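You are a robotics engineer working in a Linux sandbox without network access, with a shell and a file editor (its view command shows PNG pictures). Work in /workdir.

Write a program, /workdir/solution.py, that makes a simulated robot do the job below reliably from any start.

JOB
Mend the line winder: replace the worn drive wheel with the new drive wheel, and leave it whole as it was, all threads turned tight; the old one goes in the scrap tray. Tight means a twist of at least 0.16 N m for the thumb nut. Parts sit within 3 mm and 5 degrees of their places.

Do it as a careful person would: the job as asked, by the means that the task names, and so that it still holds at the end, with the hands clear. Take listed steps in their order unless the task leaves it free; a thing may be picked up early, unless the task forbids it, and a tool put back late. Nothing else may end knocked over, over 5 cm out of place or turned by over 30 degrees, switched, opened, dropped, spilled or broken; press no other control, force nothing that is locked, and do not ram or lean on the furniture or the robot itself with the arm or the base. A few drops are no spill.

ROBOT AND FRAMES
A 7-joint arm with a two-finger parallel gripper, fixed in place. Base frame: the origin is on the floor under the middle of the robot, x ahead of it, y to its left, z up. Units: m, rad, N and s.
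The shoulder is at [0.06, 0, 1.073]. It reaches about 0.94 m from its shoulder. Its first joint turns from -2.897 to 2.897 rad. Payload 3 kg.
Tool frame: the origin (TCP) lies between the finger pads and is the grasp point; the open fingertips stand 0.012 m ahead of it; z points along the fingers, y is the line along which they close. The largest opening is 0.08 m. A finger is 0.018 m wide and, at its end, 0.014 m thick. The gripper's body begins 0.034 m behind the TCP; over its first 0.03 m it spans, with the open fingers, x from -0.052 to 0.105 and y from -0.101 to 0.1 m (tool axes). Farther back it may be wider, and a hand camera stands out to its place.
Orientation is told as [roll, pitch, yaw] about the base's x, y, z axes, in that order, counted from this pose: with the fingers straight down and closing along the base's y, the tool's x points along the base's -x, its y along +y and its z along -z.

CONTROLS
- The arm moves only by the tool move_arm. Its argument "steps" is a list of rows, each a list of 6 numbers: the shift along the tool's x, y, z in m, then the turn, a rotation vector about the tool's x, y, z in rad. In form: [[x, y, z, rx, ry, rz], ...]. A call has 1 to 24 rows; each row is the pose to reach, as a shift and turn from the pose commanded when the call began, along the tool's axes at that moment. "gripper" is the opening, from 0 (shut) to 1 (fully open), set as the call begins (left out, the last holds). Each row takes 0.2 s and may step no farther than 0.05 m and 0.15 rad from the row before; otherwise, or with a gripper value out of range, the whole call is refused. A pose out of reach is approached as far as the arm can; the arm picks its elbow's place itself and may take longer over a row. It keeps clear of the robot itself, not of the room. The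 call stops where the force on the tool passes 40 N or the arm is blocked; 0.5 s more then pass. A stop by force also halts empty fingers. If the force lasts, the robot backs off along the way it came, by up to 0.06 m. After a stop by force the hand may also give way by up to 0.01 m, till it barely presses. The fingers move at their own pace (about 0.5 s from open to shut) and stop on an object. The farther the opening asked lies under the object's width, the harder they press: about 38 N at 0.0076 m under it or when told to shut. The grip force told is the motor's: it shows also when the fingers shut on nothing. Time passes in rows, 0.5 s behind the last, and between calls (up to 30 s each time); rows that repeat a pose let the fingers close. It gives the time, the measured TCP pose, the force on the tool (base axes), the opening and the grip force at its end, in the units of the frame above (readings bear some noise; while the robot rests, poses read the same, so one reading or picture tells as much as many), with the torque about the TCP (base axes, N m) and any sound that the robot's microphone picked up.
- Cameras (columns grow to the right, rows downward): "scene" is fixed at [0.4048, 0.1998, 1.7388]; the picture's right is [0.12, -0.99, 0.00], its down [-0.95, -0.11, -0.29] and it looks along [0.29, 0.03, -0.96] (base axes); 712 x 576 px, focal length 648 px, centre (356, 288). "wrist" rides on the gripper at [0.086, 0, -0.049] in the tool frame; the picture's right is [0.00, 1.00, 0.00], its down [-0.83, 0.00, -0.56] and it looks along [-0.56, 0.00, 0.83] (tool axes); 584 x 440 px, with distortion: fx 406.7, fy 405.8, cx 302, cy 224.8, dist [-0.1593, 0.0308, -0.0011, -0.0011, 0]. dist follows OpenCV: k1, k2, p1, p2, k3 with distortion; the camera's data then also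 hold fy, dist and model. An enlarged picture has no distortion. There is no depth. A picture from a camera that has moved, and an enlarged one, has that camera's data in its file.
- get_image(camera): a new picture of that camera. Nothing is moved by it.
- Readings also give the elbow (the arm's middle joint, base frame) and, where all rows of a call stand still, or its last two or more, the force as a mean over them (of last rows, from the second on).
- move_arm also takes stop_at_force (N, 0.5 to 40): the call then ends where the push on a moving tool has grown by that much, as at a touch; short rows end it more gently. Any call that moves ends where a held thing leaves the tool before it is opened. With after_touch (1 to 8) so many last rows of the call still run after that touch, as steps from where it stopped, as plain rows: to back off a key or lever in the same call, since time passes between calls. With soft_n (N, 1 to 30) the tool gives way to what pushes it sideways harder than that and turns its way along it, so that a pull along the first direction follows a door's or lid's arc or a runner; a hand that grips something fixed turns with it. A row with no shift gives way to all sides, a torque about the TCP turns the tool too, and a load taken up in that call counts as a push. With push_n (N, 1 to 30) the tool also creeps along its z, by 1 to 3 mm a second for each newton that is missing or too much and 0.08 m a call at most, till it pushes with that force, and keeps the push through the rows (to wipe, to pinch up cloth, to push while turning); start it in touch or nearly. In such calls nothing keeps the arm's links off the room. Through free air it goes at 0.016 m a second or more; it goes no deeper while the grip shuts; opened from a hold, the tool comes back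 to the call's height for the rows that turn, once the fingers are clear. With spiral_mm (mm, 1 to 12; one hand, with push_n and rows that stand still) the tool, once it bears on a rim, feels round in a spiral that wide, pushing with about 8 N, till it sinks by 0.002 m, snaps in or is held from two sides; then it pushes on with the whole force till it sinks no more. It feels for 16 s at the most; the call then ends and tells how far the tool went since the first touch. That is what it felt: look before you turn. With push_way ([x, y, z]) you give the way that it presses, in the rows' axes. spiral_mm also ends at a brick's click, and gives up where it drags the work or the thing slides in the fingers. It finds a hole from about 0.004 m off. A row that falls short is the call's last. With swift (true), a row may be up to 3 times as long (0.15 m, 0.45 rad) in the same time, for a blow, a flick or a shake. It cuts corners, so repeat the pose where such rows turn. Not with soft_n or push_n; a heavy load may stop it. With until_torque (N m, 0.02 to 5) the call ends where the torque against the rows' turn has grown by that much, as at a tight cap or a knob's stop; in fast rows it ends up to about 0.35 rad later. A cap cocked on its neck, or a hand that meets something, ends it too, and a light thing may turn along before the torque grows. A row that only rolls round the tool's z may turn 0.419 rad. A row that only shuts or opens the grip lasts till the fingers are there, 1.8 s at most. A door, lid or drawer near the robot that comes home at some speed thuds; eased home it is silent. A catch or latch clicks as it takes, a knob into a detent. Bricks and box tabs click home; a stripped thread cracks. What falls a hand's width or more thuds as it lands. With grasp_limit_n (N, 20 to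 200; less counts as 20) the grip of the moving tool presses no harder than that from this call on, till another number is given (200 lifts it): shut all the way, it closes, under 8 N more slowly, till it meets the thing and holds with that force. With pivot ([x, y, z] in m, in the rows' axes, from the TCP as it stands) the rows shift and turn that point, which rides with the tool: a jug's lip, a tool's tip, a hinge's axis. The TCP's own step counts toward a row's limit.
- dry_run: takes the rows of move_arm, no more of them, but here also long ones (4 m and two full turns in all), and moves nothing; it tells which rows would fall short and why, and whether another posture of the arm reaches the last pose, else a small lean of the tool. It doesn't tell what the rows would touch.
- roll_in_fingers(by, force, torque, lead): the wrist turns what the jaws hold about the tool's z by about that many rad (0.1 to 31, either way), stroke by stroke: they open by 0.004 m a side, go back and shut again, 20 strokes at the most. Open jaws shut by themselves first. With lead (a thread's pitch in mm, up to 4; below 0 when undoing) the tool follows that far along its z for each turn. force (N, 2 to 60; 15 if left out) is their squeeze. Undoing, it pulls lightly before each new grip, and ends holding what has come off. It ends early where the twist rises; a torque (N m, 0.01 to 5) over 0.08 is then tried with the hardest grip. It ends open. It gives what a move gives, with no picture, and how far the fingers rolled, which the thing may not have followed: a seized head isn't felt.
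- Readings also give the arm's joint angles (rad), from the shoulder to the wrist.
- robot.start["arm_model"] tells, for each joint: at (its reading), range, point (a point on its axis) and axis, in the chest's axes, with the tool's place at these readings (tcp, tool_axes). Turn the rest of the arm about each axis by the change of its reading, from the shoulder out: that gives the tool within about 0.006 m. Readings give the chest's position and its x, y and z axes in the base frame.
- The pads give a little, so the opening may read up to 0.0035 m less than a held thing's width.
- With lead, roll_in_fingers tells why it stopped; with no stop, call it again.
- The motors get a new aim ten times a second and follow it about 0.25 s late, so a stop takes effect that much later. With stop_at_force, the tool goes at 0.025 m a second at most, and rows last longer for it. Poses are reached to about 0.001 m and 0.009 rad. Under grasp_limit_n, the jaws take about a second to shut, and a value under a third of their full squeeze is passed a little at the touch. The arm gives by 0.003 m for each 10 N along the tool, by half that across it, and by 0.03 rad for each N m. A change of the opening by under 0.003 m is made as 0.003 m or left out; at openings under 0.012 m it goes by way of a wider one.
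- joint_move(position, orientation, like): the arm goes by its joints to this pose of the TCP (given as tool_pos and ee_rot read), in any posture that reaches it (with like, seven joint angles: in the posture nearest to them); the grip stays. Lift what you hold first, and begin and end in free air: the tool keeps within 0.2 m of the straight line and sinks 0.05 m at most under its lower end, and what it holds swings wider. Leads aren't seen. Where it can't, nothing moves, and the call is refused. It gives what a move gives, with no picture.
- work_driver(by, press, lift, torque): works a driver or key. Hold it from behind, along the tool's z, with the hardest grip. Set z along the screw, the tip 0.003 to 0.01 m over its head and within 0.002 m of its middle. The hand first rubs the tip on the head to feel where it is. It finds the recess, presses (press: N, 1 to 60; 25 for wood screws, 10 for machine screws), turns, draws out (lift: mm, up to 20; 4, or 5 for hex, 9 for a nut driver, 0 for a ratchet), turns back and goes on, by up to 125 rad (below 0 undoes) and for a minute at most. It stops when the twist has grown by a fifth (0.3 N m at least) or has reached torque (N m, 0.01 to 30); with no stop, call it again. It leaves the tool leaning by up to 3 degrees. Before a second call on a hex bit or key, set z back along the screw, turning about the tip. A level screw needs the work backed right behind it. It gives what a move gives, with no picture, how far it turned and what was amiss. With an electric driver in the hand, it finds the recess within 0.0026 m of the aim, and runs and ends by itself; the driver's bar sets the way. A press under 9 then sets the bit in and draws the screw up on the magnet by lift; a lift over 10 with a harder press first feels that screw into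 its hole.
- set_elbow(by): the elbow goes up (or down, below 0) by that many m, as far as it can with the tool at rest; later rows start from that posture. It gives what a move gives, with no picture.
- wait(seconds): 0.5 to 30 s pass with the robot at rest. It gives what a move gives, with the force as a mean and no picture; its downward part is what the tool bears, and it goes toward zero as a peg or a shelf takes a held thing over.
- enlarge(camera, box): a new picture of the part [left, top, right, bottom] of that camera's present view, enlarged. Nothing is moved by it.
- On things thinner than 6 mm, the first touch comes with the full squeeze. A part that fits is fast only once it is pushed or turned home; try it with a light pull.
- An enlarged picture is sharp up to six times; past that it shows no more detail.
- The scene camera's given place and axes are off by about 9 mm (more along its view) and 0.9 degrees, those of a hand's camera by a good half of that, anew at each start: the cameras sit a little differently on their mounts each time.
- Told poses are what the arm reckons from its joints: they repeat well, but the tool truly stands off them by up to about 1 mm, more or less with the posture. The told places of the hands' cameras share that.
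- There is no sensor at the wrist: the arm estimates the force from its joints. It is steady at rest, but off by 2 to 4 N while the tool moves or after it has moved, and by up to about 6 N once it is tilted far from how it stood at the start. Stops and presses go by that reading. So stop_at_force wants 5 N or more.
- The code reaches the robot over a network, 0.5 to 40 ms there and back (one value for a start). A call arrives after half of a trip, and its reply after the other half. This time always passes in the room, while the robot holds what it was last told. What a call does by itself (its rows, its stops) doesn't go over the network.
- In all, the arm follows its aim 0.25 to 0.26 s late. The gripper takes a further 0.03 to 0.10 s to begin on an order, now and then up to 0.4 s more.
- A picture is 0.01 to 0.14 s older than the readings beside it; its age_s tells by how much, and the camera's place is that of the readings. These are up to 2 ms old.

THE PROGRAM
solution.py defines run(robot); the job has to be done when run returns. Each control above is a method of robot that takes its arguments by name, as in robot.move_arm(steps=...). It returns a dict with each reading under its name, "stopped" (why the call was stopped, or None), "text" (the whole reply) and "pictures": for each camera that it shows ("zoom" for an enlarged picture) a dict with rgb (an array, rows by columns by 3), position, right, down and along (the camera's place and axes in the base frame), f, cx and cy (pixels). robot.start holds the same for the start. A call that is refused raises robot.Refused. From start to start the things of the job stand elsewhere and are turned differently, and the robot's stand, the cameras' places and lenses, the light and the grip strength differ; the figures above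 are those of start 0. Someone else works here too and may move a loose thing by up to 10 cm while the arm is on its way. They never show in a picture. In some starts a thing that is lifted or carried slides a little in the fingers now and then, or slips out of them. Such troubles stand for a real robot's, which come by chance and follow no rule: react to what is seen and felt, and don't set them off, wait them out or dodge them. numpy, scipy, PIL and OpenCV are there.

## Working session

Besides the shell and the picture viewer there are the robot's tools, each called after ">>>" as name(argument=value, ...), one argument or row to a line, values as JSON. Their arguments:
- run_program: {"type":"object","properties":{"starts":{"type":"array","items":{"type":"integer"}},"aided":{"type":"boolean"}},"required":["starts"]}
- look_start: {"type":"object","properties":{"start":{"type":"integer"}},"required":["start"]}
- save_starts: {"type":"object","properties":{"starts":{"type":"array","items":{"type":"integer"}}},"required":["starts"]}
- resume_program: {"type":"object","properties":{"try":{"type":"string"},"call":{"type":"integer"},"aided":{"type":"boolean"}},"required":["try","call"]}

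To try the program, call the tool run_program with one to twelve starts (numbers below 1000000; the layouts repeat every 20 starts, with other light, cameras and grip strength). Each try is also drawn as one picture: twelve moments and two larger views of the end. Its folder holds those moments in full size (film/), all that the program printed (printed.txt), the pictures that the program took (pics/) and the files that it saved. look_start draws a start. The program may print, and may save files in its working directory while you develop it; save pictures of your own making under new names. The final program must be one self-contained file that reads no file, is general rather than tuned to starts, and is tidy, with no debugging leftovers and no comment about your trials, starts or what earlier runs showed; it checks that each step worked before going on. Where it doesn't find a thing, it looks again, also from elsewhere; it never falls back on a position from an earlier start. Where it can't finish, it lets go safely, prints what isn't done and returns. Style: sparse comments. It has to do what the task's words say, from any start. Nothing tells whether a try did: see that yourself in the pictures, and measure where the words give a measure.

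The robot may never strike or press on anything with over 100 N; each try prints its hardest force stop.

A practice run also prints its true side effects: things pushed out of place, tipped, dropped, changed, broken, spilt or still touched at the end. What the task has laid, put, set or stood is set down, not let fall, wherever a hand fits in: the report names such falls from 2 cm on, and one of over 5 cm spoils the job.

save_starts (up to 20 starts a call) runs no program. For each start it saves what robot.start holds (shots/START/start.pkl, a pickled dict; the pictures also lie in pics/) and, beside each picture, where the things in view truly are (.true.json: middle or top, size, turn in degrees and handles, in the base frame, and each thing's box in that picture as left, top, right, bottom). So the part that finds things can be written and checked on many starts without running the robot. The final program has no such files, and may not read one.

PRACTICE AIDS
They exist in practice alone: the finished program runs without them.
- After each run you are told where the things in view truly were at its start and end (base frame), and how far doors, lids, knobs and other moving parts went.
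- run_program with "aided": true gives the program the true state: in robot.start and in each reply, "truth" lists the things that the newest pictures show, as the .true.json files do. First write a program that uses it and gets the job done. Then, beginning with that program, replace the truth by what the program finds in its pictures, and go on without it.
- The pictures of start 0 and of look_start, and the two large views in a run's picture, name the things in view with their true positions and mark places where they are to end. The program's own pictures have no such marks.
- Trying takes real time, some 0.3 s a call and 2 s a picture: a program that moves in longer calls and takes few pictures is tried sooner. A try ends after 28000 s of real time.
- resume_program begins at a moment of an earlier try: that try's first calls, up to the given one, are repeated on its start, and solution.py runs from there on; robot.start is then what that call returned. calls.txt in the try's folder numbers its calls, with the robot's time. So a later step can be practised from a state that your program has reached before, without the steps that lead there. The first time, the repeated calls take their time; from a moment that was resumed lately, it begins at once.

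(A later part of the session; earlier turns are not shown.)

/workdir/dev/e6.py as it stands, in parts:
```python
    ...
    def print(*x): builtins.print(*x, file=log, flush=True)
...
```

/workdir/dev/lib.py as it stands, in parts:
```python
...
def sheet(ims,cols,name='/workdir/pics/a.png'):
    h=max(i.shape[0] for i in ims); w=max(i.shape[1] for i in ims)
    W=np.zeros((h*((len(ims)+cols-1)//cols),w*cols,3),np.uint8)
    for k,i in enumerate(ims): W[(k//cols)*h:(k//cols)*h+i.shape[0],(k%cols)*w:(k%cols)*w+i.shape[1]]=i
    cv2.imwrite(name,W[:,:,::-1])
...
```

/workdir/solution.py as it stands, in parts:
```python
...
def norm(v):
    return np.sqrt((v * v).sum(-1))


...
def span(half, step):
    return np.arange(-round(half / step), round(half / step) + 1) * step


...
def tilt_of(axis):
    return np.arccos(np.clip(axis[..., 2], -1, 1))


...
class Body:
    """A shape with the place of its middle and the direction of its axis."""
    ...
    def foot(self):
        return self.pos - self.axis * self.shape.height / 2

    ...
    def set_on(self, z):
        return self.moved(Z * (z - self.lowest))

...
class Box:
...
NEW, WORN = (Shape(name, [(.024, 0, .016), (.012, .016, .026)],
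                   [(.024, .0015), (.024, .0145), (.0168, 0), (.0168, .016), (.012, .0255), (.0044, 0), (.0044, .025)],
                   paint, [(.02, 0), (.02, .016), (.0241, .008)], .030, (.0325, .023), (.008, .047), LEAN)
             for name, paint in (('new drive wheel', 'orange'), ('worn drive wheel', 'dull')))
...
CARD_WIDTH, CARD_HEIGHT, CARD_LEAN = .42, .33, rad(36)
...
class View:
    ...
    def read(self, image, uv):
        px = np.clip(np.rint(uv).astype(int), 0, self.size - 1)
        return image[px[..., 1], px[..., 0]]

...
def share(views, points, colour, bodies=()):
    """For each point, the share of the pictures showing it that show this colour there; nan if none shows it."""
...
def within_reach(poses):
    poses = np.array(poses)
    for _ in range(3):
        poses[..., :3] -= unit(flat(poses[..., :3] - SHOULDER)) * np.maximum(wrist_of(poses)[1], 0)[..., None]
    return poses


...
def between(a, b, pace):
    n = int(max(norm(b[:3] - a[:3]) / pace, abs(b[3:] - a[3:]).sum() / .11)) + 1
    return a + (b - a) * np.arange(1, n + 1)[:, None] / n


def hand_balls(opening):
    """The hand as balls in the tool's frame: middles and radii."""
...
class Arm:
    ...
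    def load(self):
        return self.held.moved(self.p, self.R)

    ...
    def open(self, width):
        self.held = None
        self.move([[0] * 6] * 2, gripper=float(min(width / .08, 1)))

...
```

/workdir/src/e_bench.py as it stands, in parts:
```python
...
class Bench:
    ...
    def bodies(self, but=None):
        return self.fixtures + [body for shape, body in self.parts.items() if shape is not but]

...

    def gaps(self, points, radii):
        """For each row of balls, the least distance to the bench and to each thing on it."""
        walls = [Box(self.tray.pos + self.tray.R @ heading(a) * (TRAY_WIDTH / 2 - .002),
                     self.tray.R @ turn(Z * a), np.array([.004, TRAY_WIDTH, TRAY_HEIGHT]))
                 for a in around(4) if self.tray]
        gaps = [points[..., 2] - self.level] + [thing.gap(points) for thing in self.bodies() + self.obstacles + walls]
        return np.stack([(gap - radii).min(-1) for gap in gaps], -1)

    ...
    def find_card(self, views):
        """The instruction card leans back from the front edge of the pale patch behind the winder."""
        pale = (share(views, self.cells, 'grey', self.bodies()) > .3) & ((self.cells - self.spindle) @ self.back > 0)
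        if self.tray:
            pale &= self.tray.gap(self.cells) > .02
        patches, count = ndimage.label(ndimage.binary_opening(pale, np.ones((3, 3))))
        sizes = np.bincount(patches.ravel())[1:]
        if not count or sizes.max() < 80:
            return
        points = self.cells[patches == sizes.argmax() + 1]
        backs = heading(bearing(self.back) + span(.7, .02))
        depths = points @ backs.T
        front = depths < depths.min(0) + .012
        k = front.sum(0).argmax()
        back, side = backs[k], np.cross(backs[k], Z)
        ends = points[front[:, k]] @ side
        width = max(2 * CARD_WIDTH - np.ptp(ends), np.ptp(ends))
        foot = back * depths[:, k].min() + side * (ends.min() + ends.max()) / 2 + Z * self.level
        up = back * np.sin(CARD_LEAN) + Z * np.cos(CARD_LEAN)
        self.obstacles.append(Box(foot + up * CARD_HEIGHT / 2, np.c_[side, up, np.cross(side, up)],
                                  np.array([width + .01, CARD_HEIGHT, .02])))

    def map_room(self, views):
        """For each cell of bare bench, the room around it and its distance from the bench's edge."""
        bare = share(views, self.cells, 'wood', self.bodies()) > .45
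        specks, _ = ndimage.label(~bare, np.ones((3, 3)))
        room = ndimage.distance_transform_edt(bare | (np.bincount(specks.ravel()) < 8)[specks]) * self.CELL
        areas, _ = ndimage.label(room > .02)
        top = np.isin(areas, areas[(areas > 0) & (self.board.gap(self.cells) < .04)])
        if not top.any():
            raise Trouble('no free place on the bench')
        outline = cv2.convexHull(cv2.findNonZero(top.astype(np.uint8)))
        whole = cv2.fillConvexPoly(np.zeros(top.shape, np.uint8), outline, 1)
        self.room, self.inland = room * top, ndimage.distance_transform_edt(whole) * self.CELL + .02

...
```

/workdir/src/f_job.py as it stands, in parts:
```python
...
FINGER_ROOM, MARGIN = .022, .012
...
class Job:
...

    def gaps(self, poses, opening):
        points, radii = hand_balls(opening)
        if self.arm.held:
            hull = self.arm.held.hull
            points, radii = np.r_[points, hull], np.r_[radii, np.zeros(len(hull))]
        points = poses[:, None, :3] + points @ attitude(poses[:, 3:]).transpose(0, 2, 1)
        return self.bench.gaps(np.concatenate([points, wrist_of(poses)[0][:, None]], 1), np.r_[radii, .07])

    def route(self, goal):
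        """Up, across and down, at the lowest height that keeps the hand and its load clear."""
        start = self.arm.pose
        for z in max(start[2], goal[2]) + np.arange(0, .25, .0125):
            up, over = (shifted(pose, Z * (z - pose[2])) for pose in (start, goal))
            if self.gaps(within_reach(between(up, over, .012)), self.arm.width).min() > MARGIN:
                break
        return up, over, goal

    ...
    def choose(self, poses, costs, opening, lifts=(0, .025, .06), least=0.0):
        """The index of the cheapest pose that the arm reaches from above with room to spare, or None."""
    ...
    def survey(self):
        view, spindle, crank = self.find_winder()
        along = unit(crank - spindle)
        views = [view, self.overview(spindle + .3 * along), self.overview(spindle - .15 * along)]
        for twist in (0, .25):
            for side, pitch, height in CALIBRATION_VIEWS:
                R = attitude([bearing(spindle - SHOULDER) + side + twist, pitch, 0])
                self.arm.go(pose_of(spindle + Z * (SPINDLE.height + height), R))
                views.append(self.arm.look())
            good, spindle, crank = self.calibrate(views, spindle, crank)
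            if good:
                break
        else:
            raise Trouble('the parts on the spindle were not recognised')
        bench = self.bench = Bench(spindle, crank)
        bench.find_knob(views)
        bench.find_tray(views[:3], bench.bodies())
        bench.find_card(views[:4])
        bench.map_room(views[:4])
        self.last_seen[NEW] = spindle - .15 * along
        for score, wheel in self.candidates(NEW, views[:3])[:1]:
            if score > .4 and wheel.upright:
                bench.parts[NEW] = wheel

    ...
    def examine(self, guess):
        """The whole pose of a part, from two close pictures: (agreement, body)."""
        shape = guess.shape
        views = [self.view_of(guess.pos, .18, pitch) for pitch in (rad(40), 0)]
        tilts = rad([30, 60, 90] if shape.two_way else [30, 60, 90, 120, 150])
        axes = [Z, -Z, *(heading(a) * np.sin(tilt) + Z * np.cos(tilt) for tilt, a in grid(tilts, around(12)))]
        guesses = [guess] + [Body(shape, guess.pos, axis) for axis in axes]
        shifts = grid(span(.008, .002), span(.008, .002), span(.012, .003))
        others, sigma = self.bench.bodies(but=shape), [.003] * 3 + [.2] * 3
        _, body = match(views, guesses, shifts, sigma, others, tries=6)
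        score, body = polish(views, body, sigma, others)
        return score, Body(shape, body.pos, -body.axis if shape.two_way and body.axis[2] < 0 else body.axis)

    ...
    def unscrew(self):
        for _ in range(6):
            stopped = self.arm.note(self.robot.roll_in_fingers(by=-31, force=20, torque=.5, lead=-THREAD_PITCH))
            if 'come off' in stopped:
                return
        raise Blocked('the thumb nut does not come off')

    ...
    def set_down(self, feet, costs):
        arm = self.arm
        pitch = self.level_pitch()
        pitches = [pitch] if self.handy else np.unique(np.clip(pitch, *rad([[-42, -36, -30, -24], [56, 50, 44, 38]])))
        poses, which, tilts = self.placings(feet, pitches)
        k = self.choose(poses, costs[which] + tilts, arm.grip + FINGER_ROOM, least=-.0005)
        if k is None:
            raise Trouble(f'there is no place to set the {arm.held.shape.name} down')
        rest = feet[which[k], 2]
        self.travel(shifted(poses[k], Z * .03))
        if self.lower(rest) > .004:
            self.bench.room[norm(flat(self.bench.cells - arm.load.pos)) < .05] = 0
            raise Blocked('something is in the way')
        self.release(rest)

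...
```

View /workdir/pics/a.png

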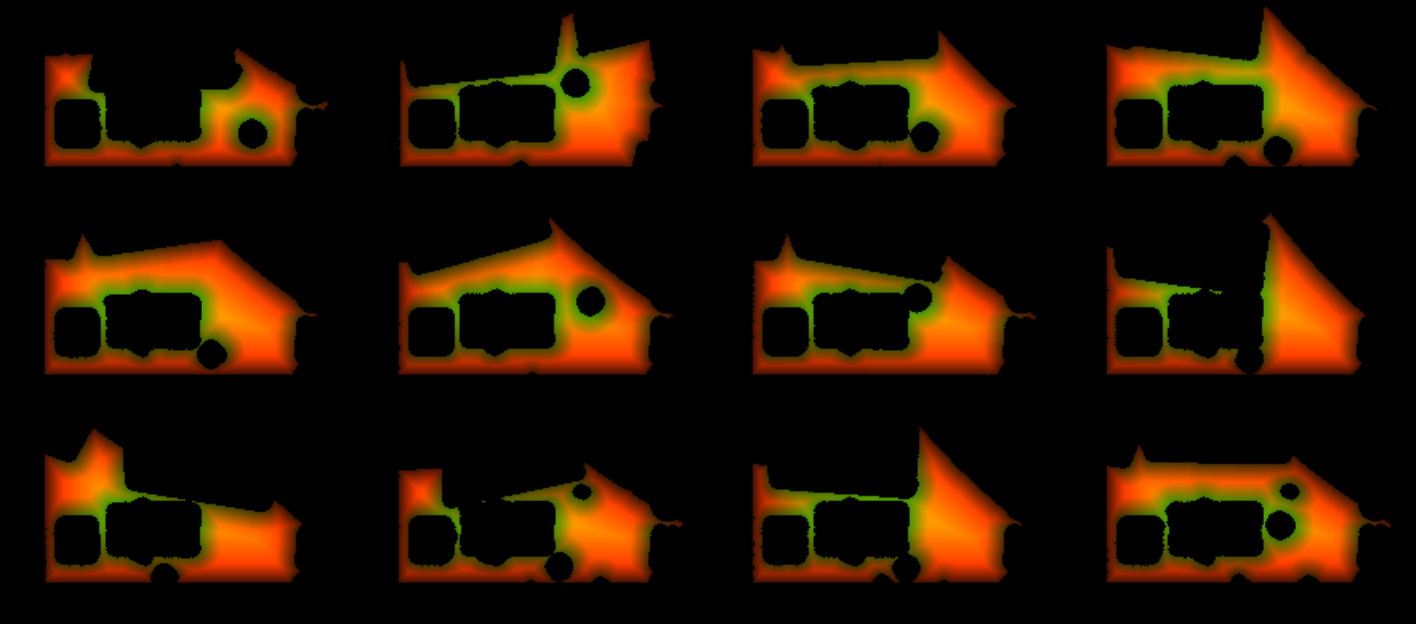

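```bash
cd /workdir; python3 - <<'E'
s=open('src/e_bench.py').read()
old=s[s.index("        front = depths < depths.min(0) + .012"):s.index("    def map_room")]
new='''        front = depths < depths.min(0) + .012
        k = front.sum(0).argmax()
        back, side = backs[k], np.cross(backs[k], Z)
        steps = np.median(points[front[:, k]] @ side) + span(CARD_WIDTH, self.CELL)
        line = back * depths[:, k].min() + steps[:, None] * side + Z * self.level
        stretches, _ = ndimage.label(~(share(views, line + back * .01, 'wood', self.bodies()) > .9))
        first, last = line[stretches == stretches[len(line) // 2]][[0, -1]]
        up = back * np.sin(CARD_LEAN) + Z * np.cos(CARD_LEAN)
        self.obstacles.append(Box((first + last) / 2 + up * CARD_HEIGHT / 2, np.c_[side, up, np.cross(side, up)],
                                  np.array([max(norm(last - first), CARD_WIDTH) + .01, CARD_HEIGHT, .02])))

'''
s=s.replace(old,new)
s=s.replace('''    def gaps(self, points, radii):''','''    def settled(self, body):
        """A part that seems to stand nearly upright on a flat place stands so exactly."""
        ground = self.ground(body.pos)
        if body.upright and abs(body.foot[2] - ground) < .005:
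            return Body(body.shape, body.pos).set_on(ground)
        return body

    def gaps(self, points, radii):''')
open('src/e_bench.py','w').write(s)
s=open('src/f_job.py').read()
s=s.replace('''    def gaps(self, poses, opening):
        points, radii = hand_balls(opening)
        if self.arm.held:
            hull = self.arm.held.hull
            points, radii = np.r_[points, hull], np.r_[radii, np.zeros(len(hull))]
''','''    def gaps(self, poses, opening, load=None):
        points, radii = hand_balls(opening)
        if load:
            points, radii = np.r_[points, load.hull], np.r_[radii, np.zeros(len(load.hull))]
''')
s=s.replace("if self.gaps(within_reach(between(up, over, .012)), self.arm.width).min() > MARGIN:","if self.gaps(within_reach(between(up, over, .012)), self.arm.width, self.arm.held).min() > MARGIN:")
s=s.replace("bench.parts[NEW] = wheel","bench.parts[NEW] = bench.settled(wheel)")
s=s.replace("return score, Body(shape, body.pos, -body.axis if shape.two_way and body.axis[2] < 0 else body.axis)","axis = -body.axis if shape.two_way and body.axis[2] < 0 else body.axis\n        return score, self.bench.settled(Body(shape, body.pos, axis))")
s=s.replace("k = self.choose(poses, costs[which] + tilts, arm.grip + FINGER_ROOM, least=-.0005)","k = self.choose(poses, costs[which] + tilts, arm.grip + FINGER_ROOM, least=-.002 if self.handy else .002)")
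open('src/f_job.py','w').write(s)
E
cat > dev/trace.py <<'E'


import pickle, sys, time, traceback
_log = open('log.txt', 'w'); _state = dict(t=0, truth={}, shots=[], depth=0, calls=0)
def L(*a): print('%5.0f #%d' % (_state['t'], _state['calls']), '  ' * _state['depth'], *a, file=_log, flush=True)
def _f(v, n=3): return '[' + ' '.join(('%.' + str(n) + 'f') % x for x in v) + ']'
def _b(b):
    T = _state['truth'].get(b.shape.name)
    e = '' if not T else ' err' + _f((b.pos - T['centre']) * 1e3, 1) + ' ttilt %s' % T.get('tilt')
    return '%s %s tilt %.0f%s' % (b.shape.name.split()[0], _f(b.pos, 4), np.degrees(tilt_of(b.axis)), e)
def _s(x):
    if isinstance(x, Body): return _b(x)
    if isinstance(x, Shape): return x.name
    if isinstance(x, np.ndarray): return _f(x.ravel()) if x.size < 7 else 'arr%d' % len(x)
    if isinstance(x, (tuple, list)): return '(' + ', '.join(_s(y) for y in x[:4]) + ')'
    if isinstance(x, float): return '%.4f' % x
    return str(x)[:30] if isinstance(x, (str, int, bool, np.integer, np.bool_, type(None))) else ''
class _Robot:
    def __init__(s, r): s.r = r; s.start = r.start; s.Refused = r.Refused
    def __getattr__(s, n):
        def call(**k):
            o = getattr(s.r, n)(**k); _state['calls'] += 1
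            if 'time_s' in o: _state['t'] = o['time_s']
            if n == 'get_image': _state['truth'] = {t['name']: t for t in o.get('truth', [])}
            tail = o['text'].split('chest axes')[-1].split('\n', 1)[1:] if 'chest axes' in o['text'] else ''
            if n == 'dry_run' and 'short' in o['text']: L('DRY', o['text'][:150])
            elif n not in ('get_image', 'dry_run') and (o.get('stopped') or tail or n != 'move_arm' or 'until_torque' in k):
                L('!', n, o['tool_pos'], o['ee_rot'], 'F', o['contact_force'], 'T', o['ft_torque'], 'w', o['grip_width'], str(tail)[:230])
            return o
        return call
def _wrap(cls, name, brief=False):
    f = getattr(cls, name) if cls else globals()[name]
    def g(*a, **k):
        args = a[1:] if cls else ()
        if not brief: L(name, *[_s(x) for x in args]); _state['depth'] += 1
        try: r = f(*a, **k)
        except Exception as e:
            if not brief: _state['depth'] -= 1
            L(name, 'RAISED', type(e).__name__, e); raise
        if not brief: _state['depth'] -= 1
        if r is not None and not (name == 'match' and _state.get('quiet')): L(name, '->', _s(r))
        return r
    setattr(cls, name, g) if cls else globals().__setitem__(name, g)
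_cand = Job.candidates
def _c(*a):
    _state['quiet'] = True; r = _cand(*a); _state['quiet'] = False; return r
Job.candidates = _c
for n in 'survey search examine pick park scrap thread_on tighten back_off'.split(): _wrap(Job, n)
for n in 'candidates plan_grip lower calibrate'.split(): _wrap(Job, n, True)
_wrap(None, 'match', True)
_look = Arm.look
def _l(self):
    v = _look(self)
    _state['shots'].append(dict(pose=self.pose, w=self.width, mount=self.mount, tint=self.tint, truth=_state['truth'], call=_state['calls'], tag=sys._getframe(1).f_code.co_name, held=None if not self.held else (self.held.shape.name, self.held.pos, self.held.axis)))
    pickle.dump(_state['shots'], open('shots.pkl', 'wb')); return v
Arm.look = _l
_run = run
def run(robot):
    try: _run(_Robot(robot))
    except Exception: L(traceback.format_exc()); raise
    L('END')
E
cat src/*.py dev/trace.py > solution.py; python3 dev/t8.py | cut -d' ' -f1,8-22
```

```text
1 [-0.001 -0.001] 45 card [ 0.061  0.001 -0.001] 0 0.43 new [ 0.061 -0.529
3 tray [-0.001 -0.001] 45 card [ 0.003 -0.     0.001] 1 0.44
4 tray [-0.  0.] 45 card [-0.002  0.003 -0.001] 0 0.44 new [ 0.443
6 tray [-0.001 -0.   ] 45 card [-0.065  0.001  0.  
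9 tray [-0. -0.] 45 card [ 0.108  0.001 -0.001] 0 0.65 new [-0.908 
10 tray [-0. -0.] 45 card [-0.004  0.002 -0.001] 1 0.44 new [-0.421 -0.512 -0.612]
13 tray [-0.    -0.001] 45 card [-0.     0.001 -0.
15 [-0. -0.] 45 card [-0.001  0.001  0.   ] 0 0.44 new
16 tray [0.001 0.001] 45 card [ 0.002  0.002 -0.   ] 0 0.45
17 tray [-0.001 -0.   ] 45 card [ 0.001  0.002 -0.  
18 tray [-0.001  0.001] 45 card [-0.006  0.001  0.   ] -1
19 tray [0.001 0.002] 45 card [-0.002  0.005 -0.003] 1 0.44 new [ 0.174 
```

>>> run_program(
  starts=[0,13,16,19],
  aided=true,
)

```text
start 0: the program ran to its end; ended at 710 s after 289 calls; force stops 0; side effects: none; picture: runs/009_start0/film.png
truly, at the start (base frame, m): new drive wheel middle [0.895, 0.111, 0.753], turned -135.0 degrees; wound spool middle [0.739, 0.301, 0.821], turned -45.0 degrees; clamp disc middle [0.739, 0.301, 0.852], turned -45.0 degrees; thumb nut middle [0.739, 0.301, 0.865], turned -45.0 degrees; worn drive wheel middle [0.739, 0.301, 0.783], turned -45.0 degrees; scrap top [0.502, 0.495, 0.744], turned -45.0 degrees
truly, at the end (base frame, m): new drive wheel middle [0.739, 0.301, 0.783], turned -138.0 degrees; wound spool middle [0.739, 0.301, 0.821], turned 43.0 degrees; clamp disc middle [0.739, 0.301, 0.852], turned -116.0 degrees; thumb nut middle [0.739, 0.301, 0.865], turned -23.0 degrees; worn drive wheel middle [0.503, 0.496, 0.757], turned -46.0 degrees; scrap top [0.502, 0.495, 0.744], turned -45.0 degrees; leaflet middle [0.877, 0.602, 0.873], turned -35.0 degrees; scrap tray middle [0.502, 0.495, 0.752], turned -45.0 degrees
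truly, parts that move: brown mailer left inner wall turns from 90 (shut) to 0 (open) degrees: -0 at the start, -0 to -0 on the way, -0 at the end; brown mailer left wall top turns from 90 (shut) to 0 (open) degrees: -0 at the start, -0 to -0 on the way, -0 at the end; brown mailer left outer wall turns from 90 (shut) to 0 (open) degrees: -0 at the start, -0 to -0 on the way, -0 at the end; brown mailer left back ear turns from 90 (shut) to 0 (open) degrees: 0 at the start, 0 to 0 on the way, 0 at the end; brown mailer left front ear turns from 90 (shut) to 0 (open) degrees: -0 at the start, -0 to -0 on the way, -0 at the end; brown mailer left lid wing turns from 90 (shut) to 0 (open) degrees: 0 at the start, 0 to 0 on the way, 0 at the end
Trying again: something is in the way.
The worn drive wheel slipped from the fingers.
Trying again: the wound spool does not go down the spindle.

start 13: the program ran to its end; ended at 476 s after 233 calls; force stops 0; side effects: none; picture: runs/009_start13/film.png
truly, at the start (base frame, m): new drive wheel middle [0.858, 0.21, 0.753], turned -130.0 degrees; wound spool middle [0.739, 0.23, 0.821], turned -45.0 degrees; clamp disc middle [0.739, 0.23, 0.852], turned -45.0 degrees; thumb nut middle [0.739, 0.23, 0.865], turned -45.0 degrees; worn drive wheel middle [0.739, 0.23, 0.783], turned -45.0 degrees; scrap top [0.502, 0.424, 0.744], turned -45.0 degrees
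truly, at the end (base frame, m): new drive wheel middle [0.858, 0.21, 0.753], turned -130.0 degrees; wound spool middle [0.656, 0.159, 0.765], turned 65.0 degrees; thumb nut middle [0.783, 0.145, 0.747], turned 180.0 degrees; worn drive wheel middle [0.502, 0.424, 0.757], turned -20.0 degrees; scrap top [0.502, 0.424, 0.744], turned -45.0 degrees; leaflet middle [0.903, 0.447, 0.873], turned -55.0 degrees; roll of tail ribbon middle [1.085, -0.018, 0.749], turned -45.0 degrees; card of kite line middle [0.99, -0.106, 0.748], turned 41.0 degrees; scrap tray middle [0.502, 0.424, 0.752], turned -45.0 degrees
truly, parts that move: brown mailer left inner wall turns from 90 (shut) to 0 (open) degrees: -0 at the start, -0 to -0 on the way, -0 at the end
Trying again: the hand met something on its way down.
Trying again: the hand met something on its way down.
Trying again: the hand met something on its way down.
Trying again: the hand met something on its way down.
Trying again: the hand met something on its way down.
Trying again: the hand met something on its way down.
Trying again: the hand met something on its way down.
Trying again: the hand met something on its way down.
Trying again: the hand met something on its way down.
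Trying again: the hand met something on its way down.
Trying again: the hand met something on its way down.
Trying again: the hand met something on its way down.
Trying again: the hand met something on its way down.
Trying again: the hand met something on its way down.
Not done: the new drive wheel could not be put in its place

start 16: the program ran to its end; ended at 422 s after 163 calls; force stops 0; side effects: none; picture: runs/009_start16/film.png
truly, at the start (base frame, m): new drive wheel middle [0.711, 0.045, 0.753], turned -102.0 degrees; wound spool middle [0.845, 0.124, 0.821], turned -45.0 degrees; clamp disc middle [0.845, 0.124, 0.852], turned -45.0 degrees; thumb nut middle [0.845, 0.124, 0.865], turned -45.0 degrees; worn drive wheel middle [0.845, 0.124, 0.783], turned -45.0 degrees; scrap top [0.608, 0.318, 0.744], turned -45.0 degrees; scrap tray middle [0.608, 0.318, 0.752], turned -45.0 degrees
truly, at the end (base frame, m): new drive wheel middle [0.845, 0.124, 0.783], turned -92.0 degrees; wound spool middle [0.931, -0.004, 0.765], turned 16.0 degrees; clamp disc middle [0.676, 0.11, 0.746], turned -76.0 degrees; thumb nut middle [0.832, 0.009, 0.747], turned 0.0 degrees; worn drive wheel middle [0.609, 0.319, 0.757], turned -93.0 degrees; scrap top [0.608, 0.318, 0.744], turned -45.0 degrees; leaflet middle [1.042, 0.206, 0.873], turned -54.0 degrees; scrap tray middle [0.608, 0.318, 0.752], turned -45.0 degrees; card of kite line middle [1.096, -0.212, 0.748], turned 41.0 degrees
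Trying again: the new drive wheel does not go down the spindle.
Not done: the wound spool lies where the hand cannot take it

start 19: the program ran to its end; ended at 387 s after 135 calls; force stops 0; side effects: none; picture: runs/009_start19/film.png
truly, at the start (base frame, m): new drive wheel middle [0.907, 0.148, 0.753], turned 155.0 degrees; wound spool middle [0.81, 0.23, 0.821], turned -45.0 degrees; clamp disc middle [0.81, 0.23, 0.852], turned -45.0 degrees; thumb nut middle [0.81, 0.23, 0.865], turned -45.0 degrees; worn drive wheel middle [0.81, 0.23, 0.783], turned -45.0 degrees; scrap top [0.573, 0.424, 0.744], turned -45.0 degrees
truly, at the end (base frame, m): new drive wheel middle [0.981, 0.169, 0.753], turned 160.0 degrees; wound spool middle [0.668, 0.189, 0.765], turned 32.0 degrees; clamp disc middle [0.739, 0.146, 0.746], turned -127.0 degrees; thumb nut middle [0.825, 0.116, 0.747], turned -160.0 degrees; worn drive wheel middle [0.574, 0.425, 0.757], turned -21.0 degrees; scrap top [0.573, 0.424, 0.744], turned -45.0 degrees; card of kite line middle [1.061, -0.106, 0.748], turned 41.0 degrees; leaflet middle [0.992, 0.496, 0.873], turned -46.0 degrees; scrap tray middle [0.573, 0.424, 0.752], turned -45.0 degrees
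Trying again: the new drive wheel is not where it was.
solution.py:945: UserWarning: Gimbal lock detected. Setting third angle to zero since it is not possible to uniquely determine all angles.
  poses, costs = self.other_grips(body)
Not done: the new drive wheel lies where the hand cannot take it
```

```bash
cd /workdir; cut -c1-250 runs/009_start0/log.txt | sed 's/F \[[^]]*\] T \[[^]]*\]//; s/stopped: //' | cut -c1-190
```

```text
    0 #0  survey
   33 #21    calibrate -> (True, [0.739 0.300 0.740], [0.665 0.375 0.740])
   33 #21    candidates -> ((0.9415, new [0.8952 0.1110 0.7519] tilt 1 err[0.2 0.0 -1.1] ttilt 0), (0.9407, new [0.8952 0.1110 0.7519] tilt 1 err[0.2 0.0 -1.1] ttilt 0), (0.9369, new [0.8952
   33 #21  pick thumb [0.7390 0.3003 0.8655] tilt 0 err[0.0 -0.7 0.5] ttilt 0
   33 #22    plan_grip -> ([0.739 0.300 0.872 1.178 0.000 0.000], 0.0290, True)
   45 #25    match -> (0.7949, thumb [0.7391 0.3005 0.8652] tilt 1 err[0.1 -0.5 0.2] ttilt 0)
   49 #29    match -> (0.7639, thumb [0.7391 0.3008 0.8654] tilt 1 err[0.1 -0.2 0.4] ttilt 0)
  120 #33    ! roll_in_fingers [0.7391, 0.3, 0.8749] [0.009, 0.0, -2.49]  w 0.0457 ['fingers rolled: -15.184\nstrokes: 6']
  193 #34    ! roll_in_fingers [0.7389, 0.2996, 0.8782] [0.004, 0.007, -2.305]  w 0.0449 ['fingers rolled: -15.882\nstrokes: 6']
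  237 #35    ! roll_in_fingers [0.7388, 0.2996, 0.8832] [0.0, 0.01, -2.305]  w 0.0287 ['fingers rolled: -9.425\nstrokes: 4\nit has come off its thread and is still held']
  239 #38    match -> (0.7750, thumb [0.7374 0.2987 0.8971] tilt 2 err[-1.6 -2.3 -0.9] ttilt 1)
  239 #38  park
  248 #42    ! move_arm [0.7684, 0.2006, 0.753] [-0.003, 0.037, 2.442]  w 0.0286 ["stopped in row 6: the force on the tool changed by as much as was asked; the commanded pose now lies on the
  248 #43    match -> (0.8855, thumb [0.7669 0.2013 0.7458] tilt 2 err[-2.1 0.3 -1.2] ttilt 2)
  248 #43    lower -> -0.0020
  251 #46    match -> (0.7232, thumb [0.7687 0.2000 0.7469] tilt 2 err[-0.3 -1.0 -0.1] ttilt 0)
  251 #46  pick clamp [0.7390 0.3003 0.8525] tilt 0 err[0.0 -0.7 0.5] ttilt 0
  251 #47    plan_grip -> ([0.739 0.300 0.860 2.487 0.000 0.000], 0.0365, True)
  254 #50    match -> (0.5815, clamp [0.7395 0.2993 0.8531] tilt 1 err[0.5 -1.7 1.1] ttilt 0)
  258 #54    match -> (0.5854, clamp [0.7394 0.2992 0.8531] tilt 1 err[0.4 -1.8 1.1] ttilt 0)
  266 #60    match -> (0.8512, clamp [0.7393 0.2987 0.8963] tilt 1 err[0.3 -1.3 0.3] ttilt 0)
  266 #60  park
  275 #64    ! move_arm [0.6684, 0.2152, 0.7535] [-0.002, -0.016, 1.052]  w 0.0366 ["stopped in row 7: the force on the tool changed by as much as was asked; the commanded pose now lies on t
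  275 #65    match -> (0.8508, clamp [0.6688 0.2164 0.7466] tilt 2 err[-0.2 -0.6 0.6] ttilt 1)
  275 #65    lower -> -0.0005
  278 #68    match -> (0.8752, clamp [0.6684 0.2156 0.7465] tilt 0 err[-0.6 -1.4 0.5] ttilt 0)
  278 #68  pick wound [0.7390 0.3003 0.8215] tilt 0 err[0.0 -0.7 0.5] ttilt 0
  278 #69    plan_grip -> ([0.739 0.302 0.830 1.833 0.750 0.000], 0.0435, True)
  284 #72    match -> (0.7063, wound [0.7389 0.3000 0.8207] tilt 0 err[-0.1 -1.0 -0.3] ttilt 0)
  288 #75    match -> (0.6614, wound [0.7390 0.3002 0.8206] tilt 0 err[0.0 -0.8 -0.4] ttilt 0)
  296 #80    match -> (0.7150, wound [0.7386 0.3001 0.9142] tilt 0 err[-0.4 0.1 -0.8] ttilt 0)
  296 #80  park
  303 #83    ! move_arm [0.8652, 0.2717, 0.8039] [-0.007, 0.728, -2.801]  w 0.0422 ["stopped in row 3: the force on the tool changed by as much as was asked; the commanded pose now lies on t
  303 #84    match -> (0.6974, wound [0.8663 0.2717 0.7936] tilt 1 err[0.3 -1.3 -0.4] ttilt 1)
  303 #84    lower -> 0.0277
  303 #84  park RAISED Blocked something is in the way
  303 #84  back_off
  306 #85  park
  311 #89    ! move_arm [0.8647, 0.216, 0.7745] [0.002, 0.743, -2.965]  w 0.0422 ["stopped in row 7: the force on the tool changed by as much as was asked; the commanded pose now lies on the
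  311 #90    match -> (0.6915, wound [0.8660 0.2158 0.7643] tilt 0 err[-0.0 -1.2 -0.7] ttilt 0)
  311 #90    lower -> -0.0012
  314 #93    match -> (0.6698, wound [0.8658 0.2156 0.7635] tilt 0 err[-0.2 -1.4 -1.5] ttilt 0)
  314 #93  pick worn [0.7390 0.3003 0.7835] tilt 0 err[0.0 -0.7 0.5] ttilt 0
  314 #94    DRY would fall short: row 9, 10, 11, 12 (row 9: joint 2, 7 at its end (1 is at the shoulder); short by 0.004 m and 1.833 rad; another posture of the arm r
  314 #95    DRY would fall short: row 9, 10, 11, 12 (row 9: joint 2, 7 at its end (1 is at the shoulder); short by 0.006 m and 1.71 rad; another posture of the arm re
  314 #96    DRY would fall short: row 9, 10, 11, 12 (row 9: joint 2, 7 at its end (1 is at the shoulder); short by 0.006 m and 1.676 rad; another posture of the arm r
  314 #97    DRY would fall short: row 9, 10, 11, 12 (row 9: joint 2, 7 at its end (1 is at the shoulder); short by 0.002 m and 1.955 rad; another posture of the arm r
  314 #98    DRY would fall short: row 9, 10, 11, 12 (row 9: joint 2, 7 at its end (1 is at the shoulder); short by 0.008 m and 1.553 rad; another posture of the arm r
  314 #99    plan_grip -> ([0.738 0.300 0.804 3.403 0.750 0.000], 0.0230, True)
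  318 #102    match -> (0.8463, worn [0.7389 0.2990 0.7814] tilt 1 err[-0.1 -2.0 -1.6] ttilt 0)
  324 #106    match -> (0.8095, worn [0.7394 0.2995 0.7825] tilt 0 err[0.4 -1.5 -0.5] ttilt 0)
  334 #112    match -> (0.7012, worn [0.7394 0.2992 0.8987] tilt 0 err[0.4 -0.8 0.7] ttilt 0)
  334 #112  scrap
  338 #114    ! move_arm [0.4606, 0.4091, 0.9431] [0.002, 0.757, -2.805]  w 0.0 ['heard: thud\nstopped in row 17: the held thing left the tool; the commanded pose is now the measured one']
  338 #114  scrap RAISED Slipped 
  338 #114  back_off
  340 #115  search worn drive wheel
  342 #118    candidates -> ((0.4207, worn [0.3390 0.2240 0.7626] tilt 101 err[-137.0 -182.0 9.6] ttilt 0), (0.4167, worn [0.3709 0.2706 0.7649] tilt 92 err[-105.1 -135.4 11.9] ttilt 0), (0.
  342 #118    examine worn [0.3390 0.2240 0.7626] tilt 101 err[-137.0 -182.0 9.6] ttilt 0
  350 #124      match -> (0.2794, worn [0.3466 0.2204 0.7513] tilt 91 err[-129.4 -185.6 -1.7] ttilt 0)
  350 #124    examine -> (0.2956, worn [0.3482 0.2207 0.7534] tilt 90 err[-127.8 -185.3 0.4] ttilt 0)
  350 #124    examine worn [0.3709 0.2706 0.7649] tilt 92 err[-105.1 -135.4 11.9] ttilt 0
  356 #130      match -> (0.2561, worn [0.3785 0.2774 0.7705] tilt 86 err[-97.5 -128.6 17.5] ttilt 0)
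  356 #130    examine -> (0.2704, worn [0.3780 0.2773 0.7685] tilt 85 err[-98.0 -128.7 15.5] ttilt 0)
  361 #133    candidates -> ((0.8486, worn [0.4752 0.4067 0.7503] tilt 3 err[-0.8 0.7 -2.7] ttilt 0), (0.4489, worn [0.3768 0.3557 0.7623] tilt 81 err[-99.2 -50.3 9.3] ttilt 0), (0.3665, wor
  361 #133    examine worn [0.4752 0.4067 0.7503] tilt 3 err[-0.8 0.7 -2.7] ttilt 0
  368 #139      match -> (0.6482, worn [0.4766 0.4055 0.7531] tilt 1 err[0.6 -0.5 0.1] ttilt 0)
  368 #139    examine -> (0.6491, worn [0.4766 0.4055 0.7535] tilt 0 err[0.6 -0.5 0.5] ttilt 0)
  368 #139  search -> worn [0.4766 0.4055 0.7535] tilt 0 err[0.6 -0.5 0.5] ttilt 0
  368 #139  pick worn [0.4766 0.4055 0.7535] tilt 0 err[0.6 -0.5 0.5] ttilt 0
  368 #140    plan_grip -> ([0.476 0.405 0.774 3.927 0.750 0.000], 0.0230, True)
  375 #143    match -> (0.7280, worn [0.4759 0.4051 0.7508] tilt 0 err[-0.1 -0.9 -2.2] ttilt 0)
  379 #147    match -> (0.7545, worn [0.4763 0.4049 0.7514] tilt 1 err[0.3 -1.1 -1.6] ttilt 0)
  386 #153    match -> (0.7832, worn [0.4758 0.4051 0.7791] tilt 2 err[0.8 -0.9 2.1] ttilt 0)
  386 #153  scrap
  396 #160    ! move_arm [0.503, 0.4945, 0.778] [0.0, 0.777, -2.443]  w 0.0228 ["stopped in row 7: the force on the tool changed by as much as was asked; the commanded pose now lies on the r
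  396 #161    match -> (0.7785, worn [0.5042 0.4954 0.7566] tilt 1 err[0.2 -0.6 -0.4] ttilt 0)
  396 #161    lower -> -0.0011
  399 #164    match -> (0.8158, worn [0.5038 0.4952 0.7557] tilt 1 err[0.8 -0.8 -1.3] ttilt 0)
  399 #164  pick new [0.8952 0.1110 0.7535] tilt 0 err[0.2 0.0 0.5] ttilt 0
  399 #165    plan_grip -> ([0.894 0.111 0.774 3.534 0.750 0.000], 0.0230, True)
  405 #168    match -> (0.9392, new [0.8951 0.1102 0.7527] tilt 0 err[0.1 -0.8 -0.3] ttilt 0)
  409 #172    match -> (0.8885, new [0.8953 0.1104 0.7524] tilt 0 err[0.3 -0.6 -0.6] ttilt 0)
  416 #178    match -> (0.8761, new [0.8951 0.1111 0.7777] tilt 0 err[0.1 -0.9 -0.3] ttilt 0)
  416 #178  thread_on
  416 #179    DRY would fall short: row 9, 10, 11, 12 (row 9: joint 2, 7 at its end (1 is at the shoulder); short by 0.006 m and 1.868 rad; another posture of the arm r
  416 #180    DRY would fall short: row 9, 10, 11, 12 (row 9: joint 2, 7 at its end (1 is at the shoulder); short by 0.006 m and 1.815 rad; another posture of the arm r
  416 #181    DRY would fall short: row 8, 9, 10, 11, 12 (row 8: joint 2, 7 at its end (1 is at the shoulder); short by 0.006 m and 2.112 rad; another posture of the ar
  421 #184    match -> (0.8465, new [0.7394 0.2999 0.9057] tilt 1 err[0.4 -1.1 0.7] ttilt 0)
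  432 #189    ! move_arm [0.7378, 0.2996, 0.8049] [0.0, 0.763, -2.799]  w 0.0226 ["stopped in row 6: the force on the tool changed by as much as was asked; the commanded pose now lies on the
  432 #190    match -> (0.8701, new [0.7396 0.2999 0.7834] tilt 0 err[0.6 -1.1 0.4] ttilt 0)
  432 #190    lower -> -0.0001
  436 #193    match -> (0.9334, new [0.7396 0.3003 0.7821] tilt 1 err[0.6 -0.7 -0.9] ttilt 0)
  436 #193  pick wound [0.8658 0.2156 0.7635] tilt 0 err[-0.2 -1.4 -1.5] ttilt 0
  436 #194    plan_grip -> ([0.864 0.215 0.772 3.270 0.749 -0.003], 0.0435, True)
  440 #197    match -> (0.6931, wound [0.8661 0.2159 0.7639] tilt 0 err[0.1 -1.1 -1.1] ttilt 0)
  444 #201    match -> (0.6548, wound [0.8663 0.2157 0.7641] tilt 0 err[0.3 -1.3 -0.9] ttilt 0)
  449 #205    match -> (0.7049, wound [0.8662 0.2152 0.7888] tilt 0 err[0.2 -0.8 -1.2] ttilt 0)
  449 #205  thread_on
  453 #208    match -> (0.6920, wound [0.7376 0.3005 0.9170] tilt 0 err[-0.4 -1.5 -1.0] ttilt 1)
  462 #213    ! move_arm [0.7384, 0.3001, 0.8437] [0.0, 0.744, -2.967]  w 0.0423 ["stopped in row 13: the force on the tool changed by as much as was asked; the commanded pose now lies on th
  462 #214    match -> (0.6908, wound [0.7394 0.2999 0.8355] tilt 0 err[0.4 -1.1 -1.5] ttilt 1)
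  462 #214    lower -> 0.0140
  462 #214  thread_on RAISED Blocked the wound spool does not go down the spindle
  462 #214  back_off
  467 #215  thread_on
  468 #218    match -> (0.6896, wound [0.7388 0.3009 0.9173] tilt 0 err[-0.2 -1.1 -1.7] ttilt 0)
  479 #224    ! move_arm [0.738, 0.3002, 0.8282] [0.0, 0.746, -2.964]  w 0.0423 ["stopped in row 8: the force on the tool changed by as much as was asked; the commanded pose now lies on the 
  479 #225    match -> (0.6968, wound [0.7390 0.3000 0.8200] tilt 0 err[0.0 -1.0 -1.0] ttilt 0)
  479 #225    lower -> -0.0016
  482 #228    match -> (0.7188, wound [0.7394 0.3003 0.8210] tilt 0 err[0.4 -0.7 -0.0] ttilt 0)
  482 #228  pick clamp [0.6684 0.2156 0.7465] tilt 0 err[-0.6 -1.4 0.5] ttilt 0
  482 #229    plan_grip -> ([0.668 0.216 0.754 1.047 0.002 -0.006], 0.0365, True)
  491 #233    match -> (0.8914, clamp [0.6688 0.2156 0.7468] tilt 0 err[-0.2 -1.4 0.8] ttilt 0)
  496 #237    match -> (0.8297, clamp [0.6683 0.2158 0.7464] tilt 1 err[-0.7 -1.2 0.4] ttilt 0)
  502 #243    match -> (0.8173, clamp [0.6686 0.2159 0.7711] tilt 1 err[-0.4 -0.1 0.1] ttilt 0)
  502 #243  thread_on
  506 #246    match -> (0.8267, clamp [0.7382 0.2996 0.8990] tilt 2 err[-0.8 -0.4 1.0] ttilt 1)
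  516 #252    ! move_arm [0.7392, 0.3, 0.8596] [0.002, -0.019, 1.047]  w 0.0364 ["stopped in row 8: the force on the tool changed by as much as was asked; the commanded pose now lies on the 
  516 #253    match -> (0.7814, clamp [0.7392 0.3004 0.8522] tilt 2 err[0.2 -0.6 0.2] ttilt 0)
  516 #253    lower -> -0.0008
  518 #256    match -> (0.8459, clamp [0.7385 0.2998 0.8524] tilt 1 err[-0.5 -1.2 0.4] ttilt 0)
  518 #256  pick thumb [0.7687 0.2000 0.7469] tilt 2 err[-0.3 -1.0 -0.1] ttilt 0
  518 #257    plan_grip -> ([0.769 0.200 0.754 1.963 0.004 -0.027], 0.0290, True)
  523 #260    match -> (0.7556, thumb [0.7689 0.1995 0.7467] tilt 1 err[-0.1 -1.5 -0.3] ttilt 0)
  525 #262    match -> (0.7241, thumb [0.7687 0.2004 0.7462] tilt 1 err[-0.3 -0.6 -0.8] ttilt 0)
  532 #268    match -> (0.8942, thumb [0.7675 0.2016 0.7702] tilt 0 err[-1.5 1.6 -1.8] ttilt 0)
  532 #268  thread_on
  536 #271    match -> (0.8174, thumb [0.7385 0.3006 0.8989] tilt 2 err[0.5 1.6 -2.1] ttilt 2)
  542 #275    ! move_arm [0.7394, 0.2992, 0.8863] [-0.003, 0.007, 1.218]  w 0.0286 ["stopped in row 10: the force on the tool changed by as much as was asked; the commanded pose now lies on 
  545 #276    ! move_arm [0.7389, 0.3003, 0.8801] [-0.005, 0.007, 1.218]  w 0.0286 ['stopped in row 6: it sank and bears again, or is held from two sides; the commanded pose is now the measu
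  546 #277    ! move_arm [0.7389, 0.3003, 0.8801] [-0.005, 0.007, 1.216]  w 0.0286 ["stopped in row 3: the force on the tool changed by as much as was asked; the commanded pose now lies on t
  546 #278    match -> (0.8819, thumb [0.7390 0.3020 0.8713] tilt 1 err[0.0 1.0 -1.7] ttilt 0)
  546 #278    lower -> -0.0018
  549 #281    match -> (0.8275, thumb [0.7390 0.3006 0.8715] tilt 1 err[-0.0 -0.4 -1.5] ttilt 0)
  549 #281  tighten
  614 #284    ! roll_in_fingers [0.7392, 0.3002, 0.8759] [0.0, 0.005, -1.414]  w 0.0449 ['fingers rolled: 18.326\nstrokes: 7']
  674 #285    ! roll_in_fingers [0.7393, 0.2993, 0.8737] [0.009, -0.009, -1.421]  w 0.0447 ['fingers rolled: 15.708\nstrokes: 6']
  707 #286    ! roll_in_fingers [0.7389, 0.3001, 0.8735] [-0.002, 0.004, 2.227]  w 0.0447 ['fingers rolled: 3.648\nstrokes: 4\nthe twist at the wrist rose to the torque asked for']
  708 #288    match -> (0.7201, thumb [0.7387 0.2998 0.8650] tilt 1 err[-0.3 -1.2 0.0] ttilt 0)
  710 #289  END
```

```bash
cd /workdir; cat > dev/lg <<'E'
#!/bin/bash
# usage: lg run from to
sed 's/stopped: //; s/the force on the tool changed by as much as was asked.*/TOUCH/; s/; the commanded pose.*//; s/ T \[[^]]*\]//; s/ ttilt/ tt/g; s/would fall short: //' runs/$1/log.txt | awk -v a=${2:-0} -v b=${3:-99999} '$1>=a && $1<=b' | cut -c1-${4:-170}
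E
chmod +x dev/lg; dev/lg 009_start13 315 350; echo; dev/lg 009_start16 270 300 | grep -v match; dev/lg 009_start16 370 ; echo; dev/lg 009_start19 350; python3 - <<'E'
exec(open('dev/lib.py').read())
V=load('runs/009_start0'); a=[v for v in V if v.shot['call'] in (118,133)]
W=load('runs/009_start13'); b=[v for v in W if v.shot['tag']=='confirm'][-1:]
sheet([v.rgb for v in a+b],3)
E
```

```text
  324 #86    ! move_arm [0.6542, 0.1579, 0.7729] [0.005, 0.754, -2.787] F [-1.8, -0.1, 4.0] w 0.0434 ["stopped in row 8: TOUCH
  324 #87    match -> (0.6978, wound [0.6556 0.1580 0.7641] tilt 0 err[-0.4 -1.0 -0.9] tt 0)
  324 #87    lower -> -0.0007
  327 #90    match -> (0.6547, wound [0.6557 0.1583 0.7638] tilt 0 err[-0.3 -0.7 -1.2] tt 0)
  327 #90  pick worn [0.7388 0.2293 0.7827] tilt 0 err[-0.2 -0.7 -0.3] tt 0
  327 #91    DRY row 9, 10, 11, 12 (row 9: joint 2, 7 at its end (1 is at the shoulder); short by 0.003 m and 1.885 rad; another posture of the arm r
  327 #92    DRY row 9, 10, 11, 12 (row 9: joint 2, 7 at its end (1 is at the shoulder); short by 0.002 m and 2.007 rad; another posture of the arm r
  327 #93    DRY row 9, 10, 11, 12 (row 9: joint 2, 7 at its end (1 is at the shoulder); short by 0.003 m and 1.868 rad; another posture of the arm r
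  327 #94    DRY row 8, 9, 10, 11, 12 (row 8: joint 2, 7 at its end (1 is at the shoulder); short by 0.006 m and 2.182 rad; another posture of the ar
  327 #95    DRY row 8, 9, 10, 11, 12 (row 8: joint 2, 7 at its end (1 is at the shoulder); short by 0.003 m and 2.077 rad; another posture of the ar
  327 #96    plan_grip -> ([0.738 0.229 0.804 3.403 0.750 0.000], 0.0230, True)
  330 #99    match -> (0.8512, worn [0.7387 0.2288 0.7807] tilt 1 err[-0.3 -1.2 -2.3] tt 0)
  336 #103    match -> (0.7633, worn [0.7387 0.2287 0.7812] tilt 0 err[-0.3 -1.3 -1.8] tt 0)
  347 #110    match -> (0.6894, worn [0.7389 0.2280 0.9051] tilt 0 err[-0.1 -0.0 0.1] tt 0)
  347 #110  scrap

  274 #42    ! move_arm [0.8318, 0.0092, 0.7583] [0.002, 0.005, 1.923] F [-1.0, 0.6, 1.2] w 0.029 ["stopped in row 7: TOUCH
  274 #43    lower -> -0.0012
  277 #46  pick clamp [0.8451 0.1238 0.8526] tilt 0 err[0.1 -0.2 0.6] tt 0
  277 #47    plan_grip -> ([0.845 0.124 0.860 1.963 0.000 0.000], 0.0365, True)
  291 #59  park
  299 #63    ! move_arm [0.6764, 0.1099, 0.7547] [-0.004, -0.03, 1.22] F [-0.2, 0.2, 3.0] w 0.0364 ["stopped in row 8: TOUCH
  299 #64    lower -> -0.0005
  371 #115    match -> (0.8047, worn [0.6086 0.3192 0.7562] tilt 0 err[-0.4 0.2 -0.8] tt 0)
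  371 #115  pick new [0.7119 0.0444 0.7536] tilt 0 err[0.9 -0.6 0.6] tt 0
  371 #116    plan_grip -> ([0.711 0.044 0.775 3.142 0.750 0.000], 0.0230, True)
  375 #119    match -> (0.8490, new [0.7112 0.0449 0.7529] tilt 0 err[0.2 -0.1 -0.1] tt 0)
  379 #123    match -> (0.8206, new [0.7110 0.0450 0.7530] tilt 1 err[-0.0 0.0 0.0] tt 0)
  385 #128    match -> (0.8184, new [0.7118 0.0451 0.7798] tilt 1 err[-0.2 0.1 1.8] tt 0)
  385 #128  thread_on
  390 #131    match -> (0.7924, new [0.8448 0.1228 0.9059] tilt 0 err[-0.2 -0.2 0.9] tt 1)
  400 #136    ! move_arm [0.843, 0.1234, 0.8297] [0.0, 0.772, -2.969] F [-1.1, -1.0, -0.7] w 0.0228 ["stopped in row 16: TOUCH
  400 #137    match -> (0.8031, new [0.8446 0.1237 0.8093] tilt 1 err[-0.4 -0.3 1.3] tt 1)
  400 #137    lower -> 0.0255
  400 #137  thread_on RAISED Blocked the new drive wheel does not go down the spindle
  400 #137  back_off
  404 #138  thread_on
  405 #141    match -> (0.7654, new [0.8438 0.1230 0.9072] tilt 0 err[-0.2 0.0 2.2] tt 1)
  418 #147    ! move_arm [0.8437, 0.1239, 0.8044] [-0.009, 0.759, -2.976] F [-1.1, -0.6, 1.9] w 0.0228 ["stopped in row 6: TOUCH
  418 #148    match -> (0.8404, new [0.8450 0.1243 0.7844] tilt 1 err[0.0 0.3 1.4] tt 0)
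  418 #148    lower -> 0.0006
  421 #151    match -> (0.8672, new [0.8453 0.1242 0.7834] tilt 1 err[0.3 0.2 0.4] tt 0)
  421 #151  pick wound [0.9308 -0.0041 0.7651] tilt 0 err[-0.2 -0.1 0.1] tt 0
  421 #152    DRY row 1, 2, 3 (row 1: joint 5, 6 at its end (1 is at the shoulder); short by 0.069 m and 0.07 rad; another posture of the arm reaches 
  421 #153    DRY row 1, 2, 3, 4 (row 1: joint 6 at its end (1 is at the shoulder); short by 0.047 m and 0.087 rad; another posture of the arm reaches
  421 #154    DRY row 1, 2, 3, 4, 5, 6 (row 1: joint 5, 6 at its end (1 is at the shoulder); short by 0.022 m and 0.052 rad; another posture of the ar
  421 #155    DRY row 1, 2 (row 1: joint 5, 6 at its end (1 is at the shoulder); short by 0.148 m and 0.052 rad; another posture of the arm reaches th
  421 #156    DRY row 1, 2, 3, 4, 5, 6, 7 (row 1: joint 6 at its end (1 is at the shoulder); short by 0.021 m and 0.07 rad; another posture of the arm
  421 #157    DRY row 1, 2 (row 1: joint 5, 6 at its end (1 is at the shoulder); short by 0.148 m and 0.087 rad; another posture of the arm reaches th
  421 #158    DRY row 1, 2, 3, 4, 5 (row 1: joint 6 at its end (1 is at the shoulder); short by 0.036 m and 0.07 rad; another posture of the arm reach
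  421 #159    DRY row 1, 2, 3, 4 (row 1: joint 5, 6 at its end (1 is at the shoulder); short by 0.044 m and 0.087 rad; another posture of the arm reac
  421 #160    DRY row 1, 2, 3, 4, 5, 6, 7 (row 1: joint 5, 6 at its end (1 is at the shoulder); short by 0.018 m and 0.052 rad; another posture of the
  421 #161    DRY row 1, 2, 3, 4, 5 (row 1: joint 6 at its end (1 is at the shoulder); short by 0.037 m and 0.07 rad; another posture of the arm reach
  421 #162    DRY row 1, 2 (row 1: joint 5, 6 at its end (1 is at the shoulder); short by 0.147 m and 0.07 rad; another posture of the arm reaches the
  421 #163    DRY row 1, 2, 3, 4, 5, 6 (row 1: joint 6 at its end (1 is at the shoulder); short by 0.03 m and 0.07 rad; another posture of the arm rea
  421 #163    plan_grip RAISED Trouble the wound spool lies where the hand cannot take it
  421 #163  pick RAISED Trouble the wound spool lies where the hand cannot take it
  421 #163  END

  362 #113    ! move_arm [0.5734, 0.4254, 0.7793] [0.0, 0.749, -2.447] F [-2.3, 2.6, 4.6] w 0.0226 ["stopped in row 8: TOUCH
  362 #114    match -> (0.7289, worn [0.5739 0.4259 0.7567] tilt 0 err[-0.1 0.9 -0.3] tt 0)
  362 #114    lower -> -0.0014
  364 #117    match -> (0.7173, worn [0.5736 0.4258 0.7563] tilt 0 err[-0.4 0.8 -0.7] tt 0)
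  364 #117  pick new [0.9073 0.1492 0.7540] tilt 0 err[0.3 1.2 1.0] tt 0
  364 #118    plan_grip -> ([0.906 0.149 0.775 3.665 0.750 0.000], 0.0230, True)
  371 #121    match -> (0.8776, new [0.9075 0.1483 0.7541] tilt 1 err[0.5 0.3 1.1] tt 0)
  375 #125    match -> (0.0039, new [0.8965 0.1602 0.7541] tilt 1 err[-84.5 -8.8 1.1] tt 0)
  375 #125  pick RAISED Blocked the new drive wheel is not where it was
  375 #125  back_off
  378 #126  search new drive wheel
  381 #129    candidates -> ((0.8817, new [0.9825 0.1694 0.7521] tilt 3 err[1.5 0.4 -0.9] tt 0), (0.8815, new [0.9825 0.1694 0.7523] tilt 3 err[1.5 0.4 -0.7] tt 0), (0.87
  381 #129    examine new [0.9825 0.1694 0.7521] tilt 3 err[1.5 0.4 -0.9] tt 0
  386 #135      match -> (0.8820, new [0.9817 0.1687 0.7538] tilt 2 err[0.7 -0.3 0.8] tt 0)
  386 #135    examine -> (0.8850, new [0.9817 0.1687 0.7540] tilt 0 err[0.7 -0.3 1.0] tt 0)
  386 #135  search -> new [0.9817 0.1687 0.7540] tilt 0 err[0.7 -0.3 1.0] tt 0
  386 #135  pick new [0.9817 0.1687 0.7540] tilt 0 err[0.7 -0.3 1.0] tt 0
  386 #135    plan_grip RAISED Trouble the new drive wheel lies where the hand cannot take it
  386 #135  pick RAISED Trouble the new drive wheel lies where the hand cannot take it
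  386 #135  END
```

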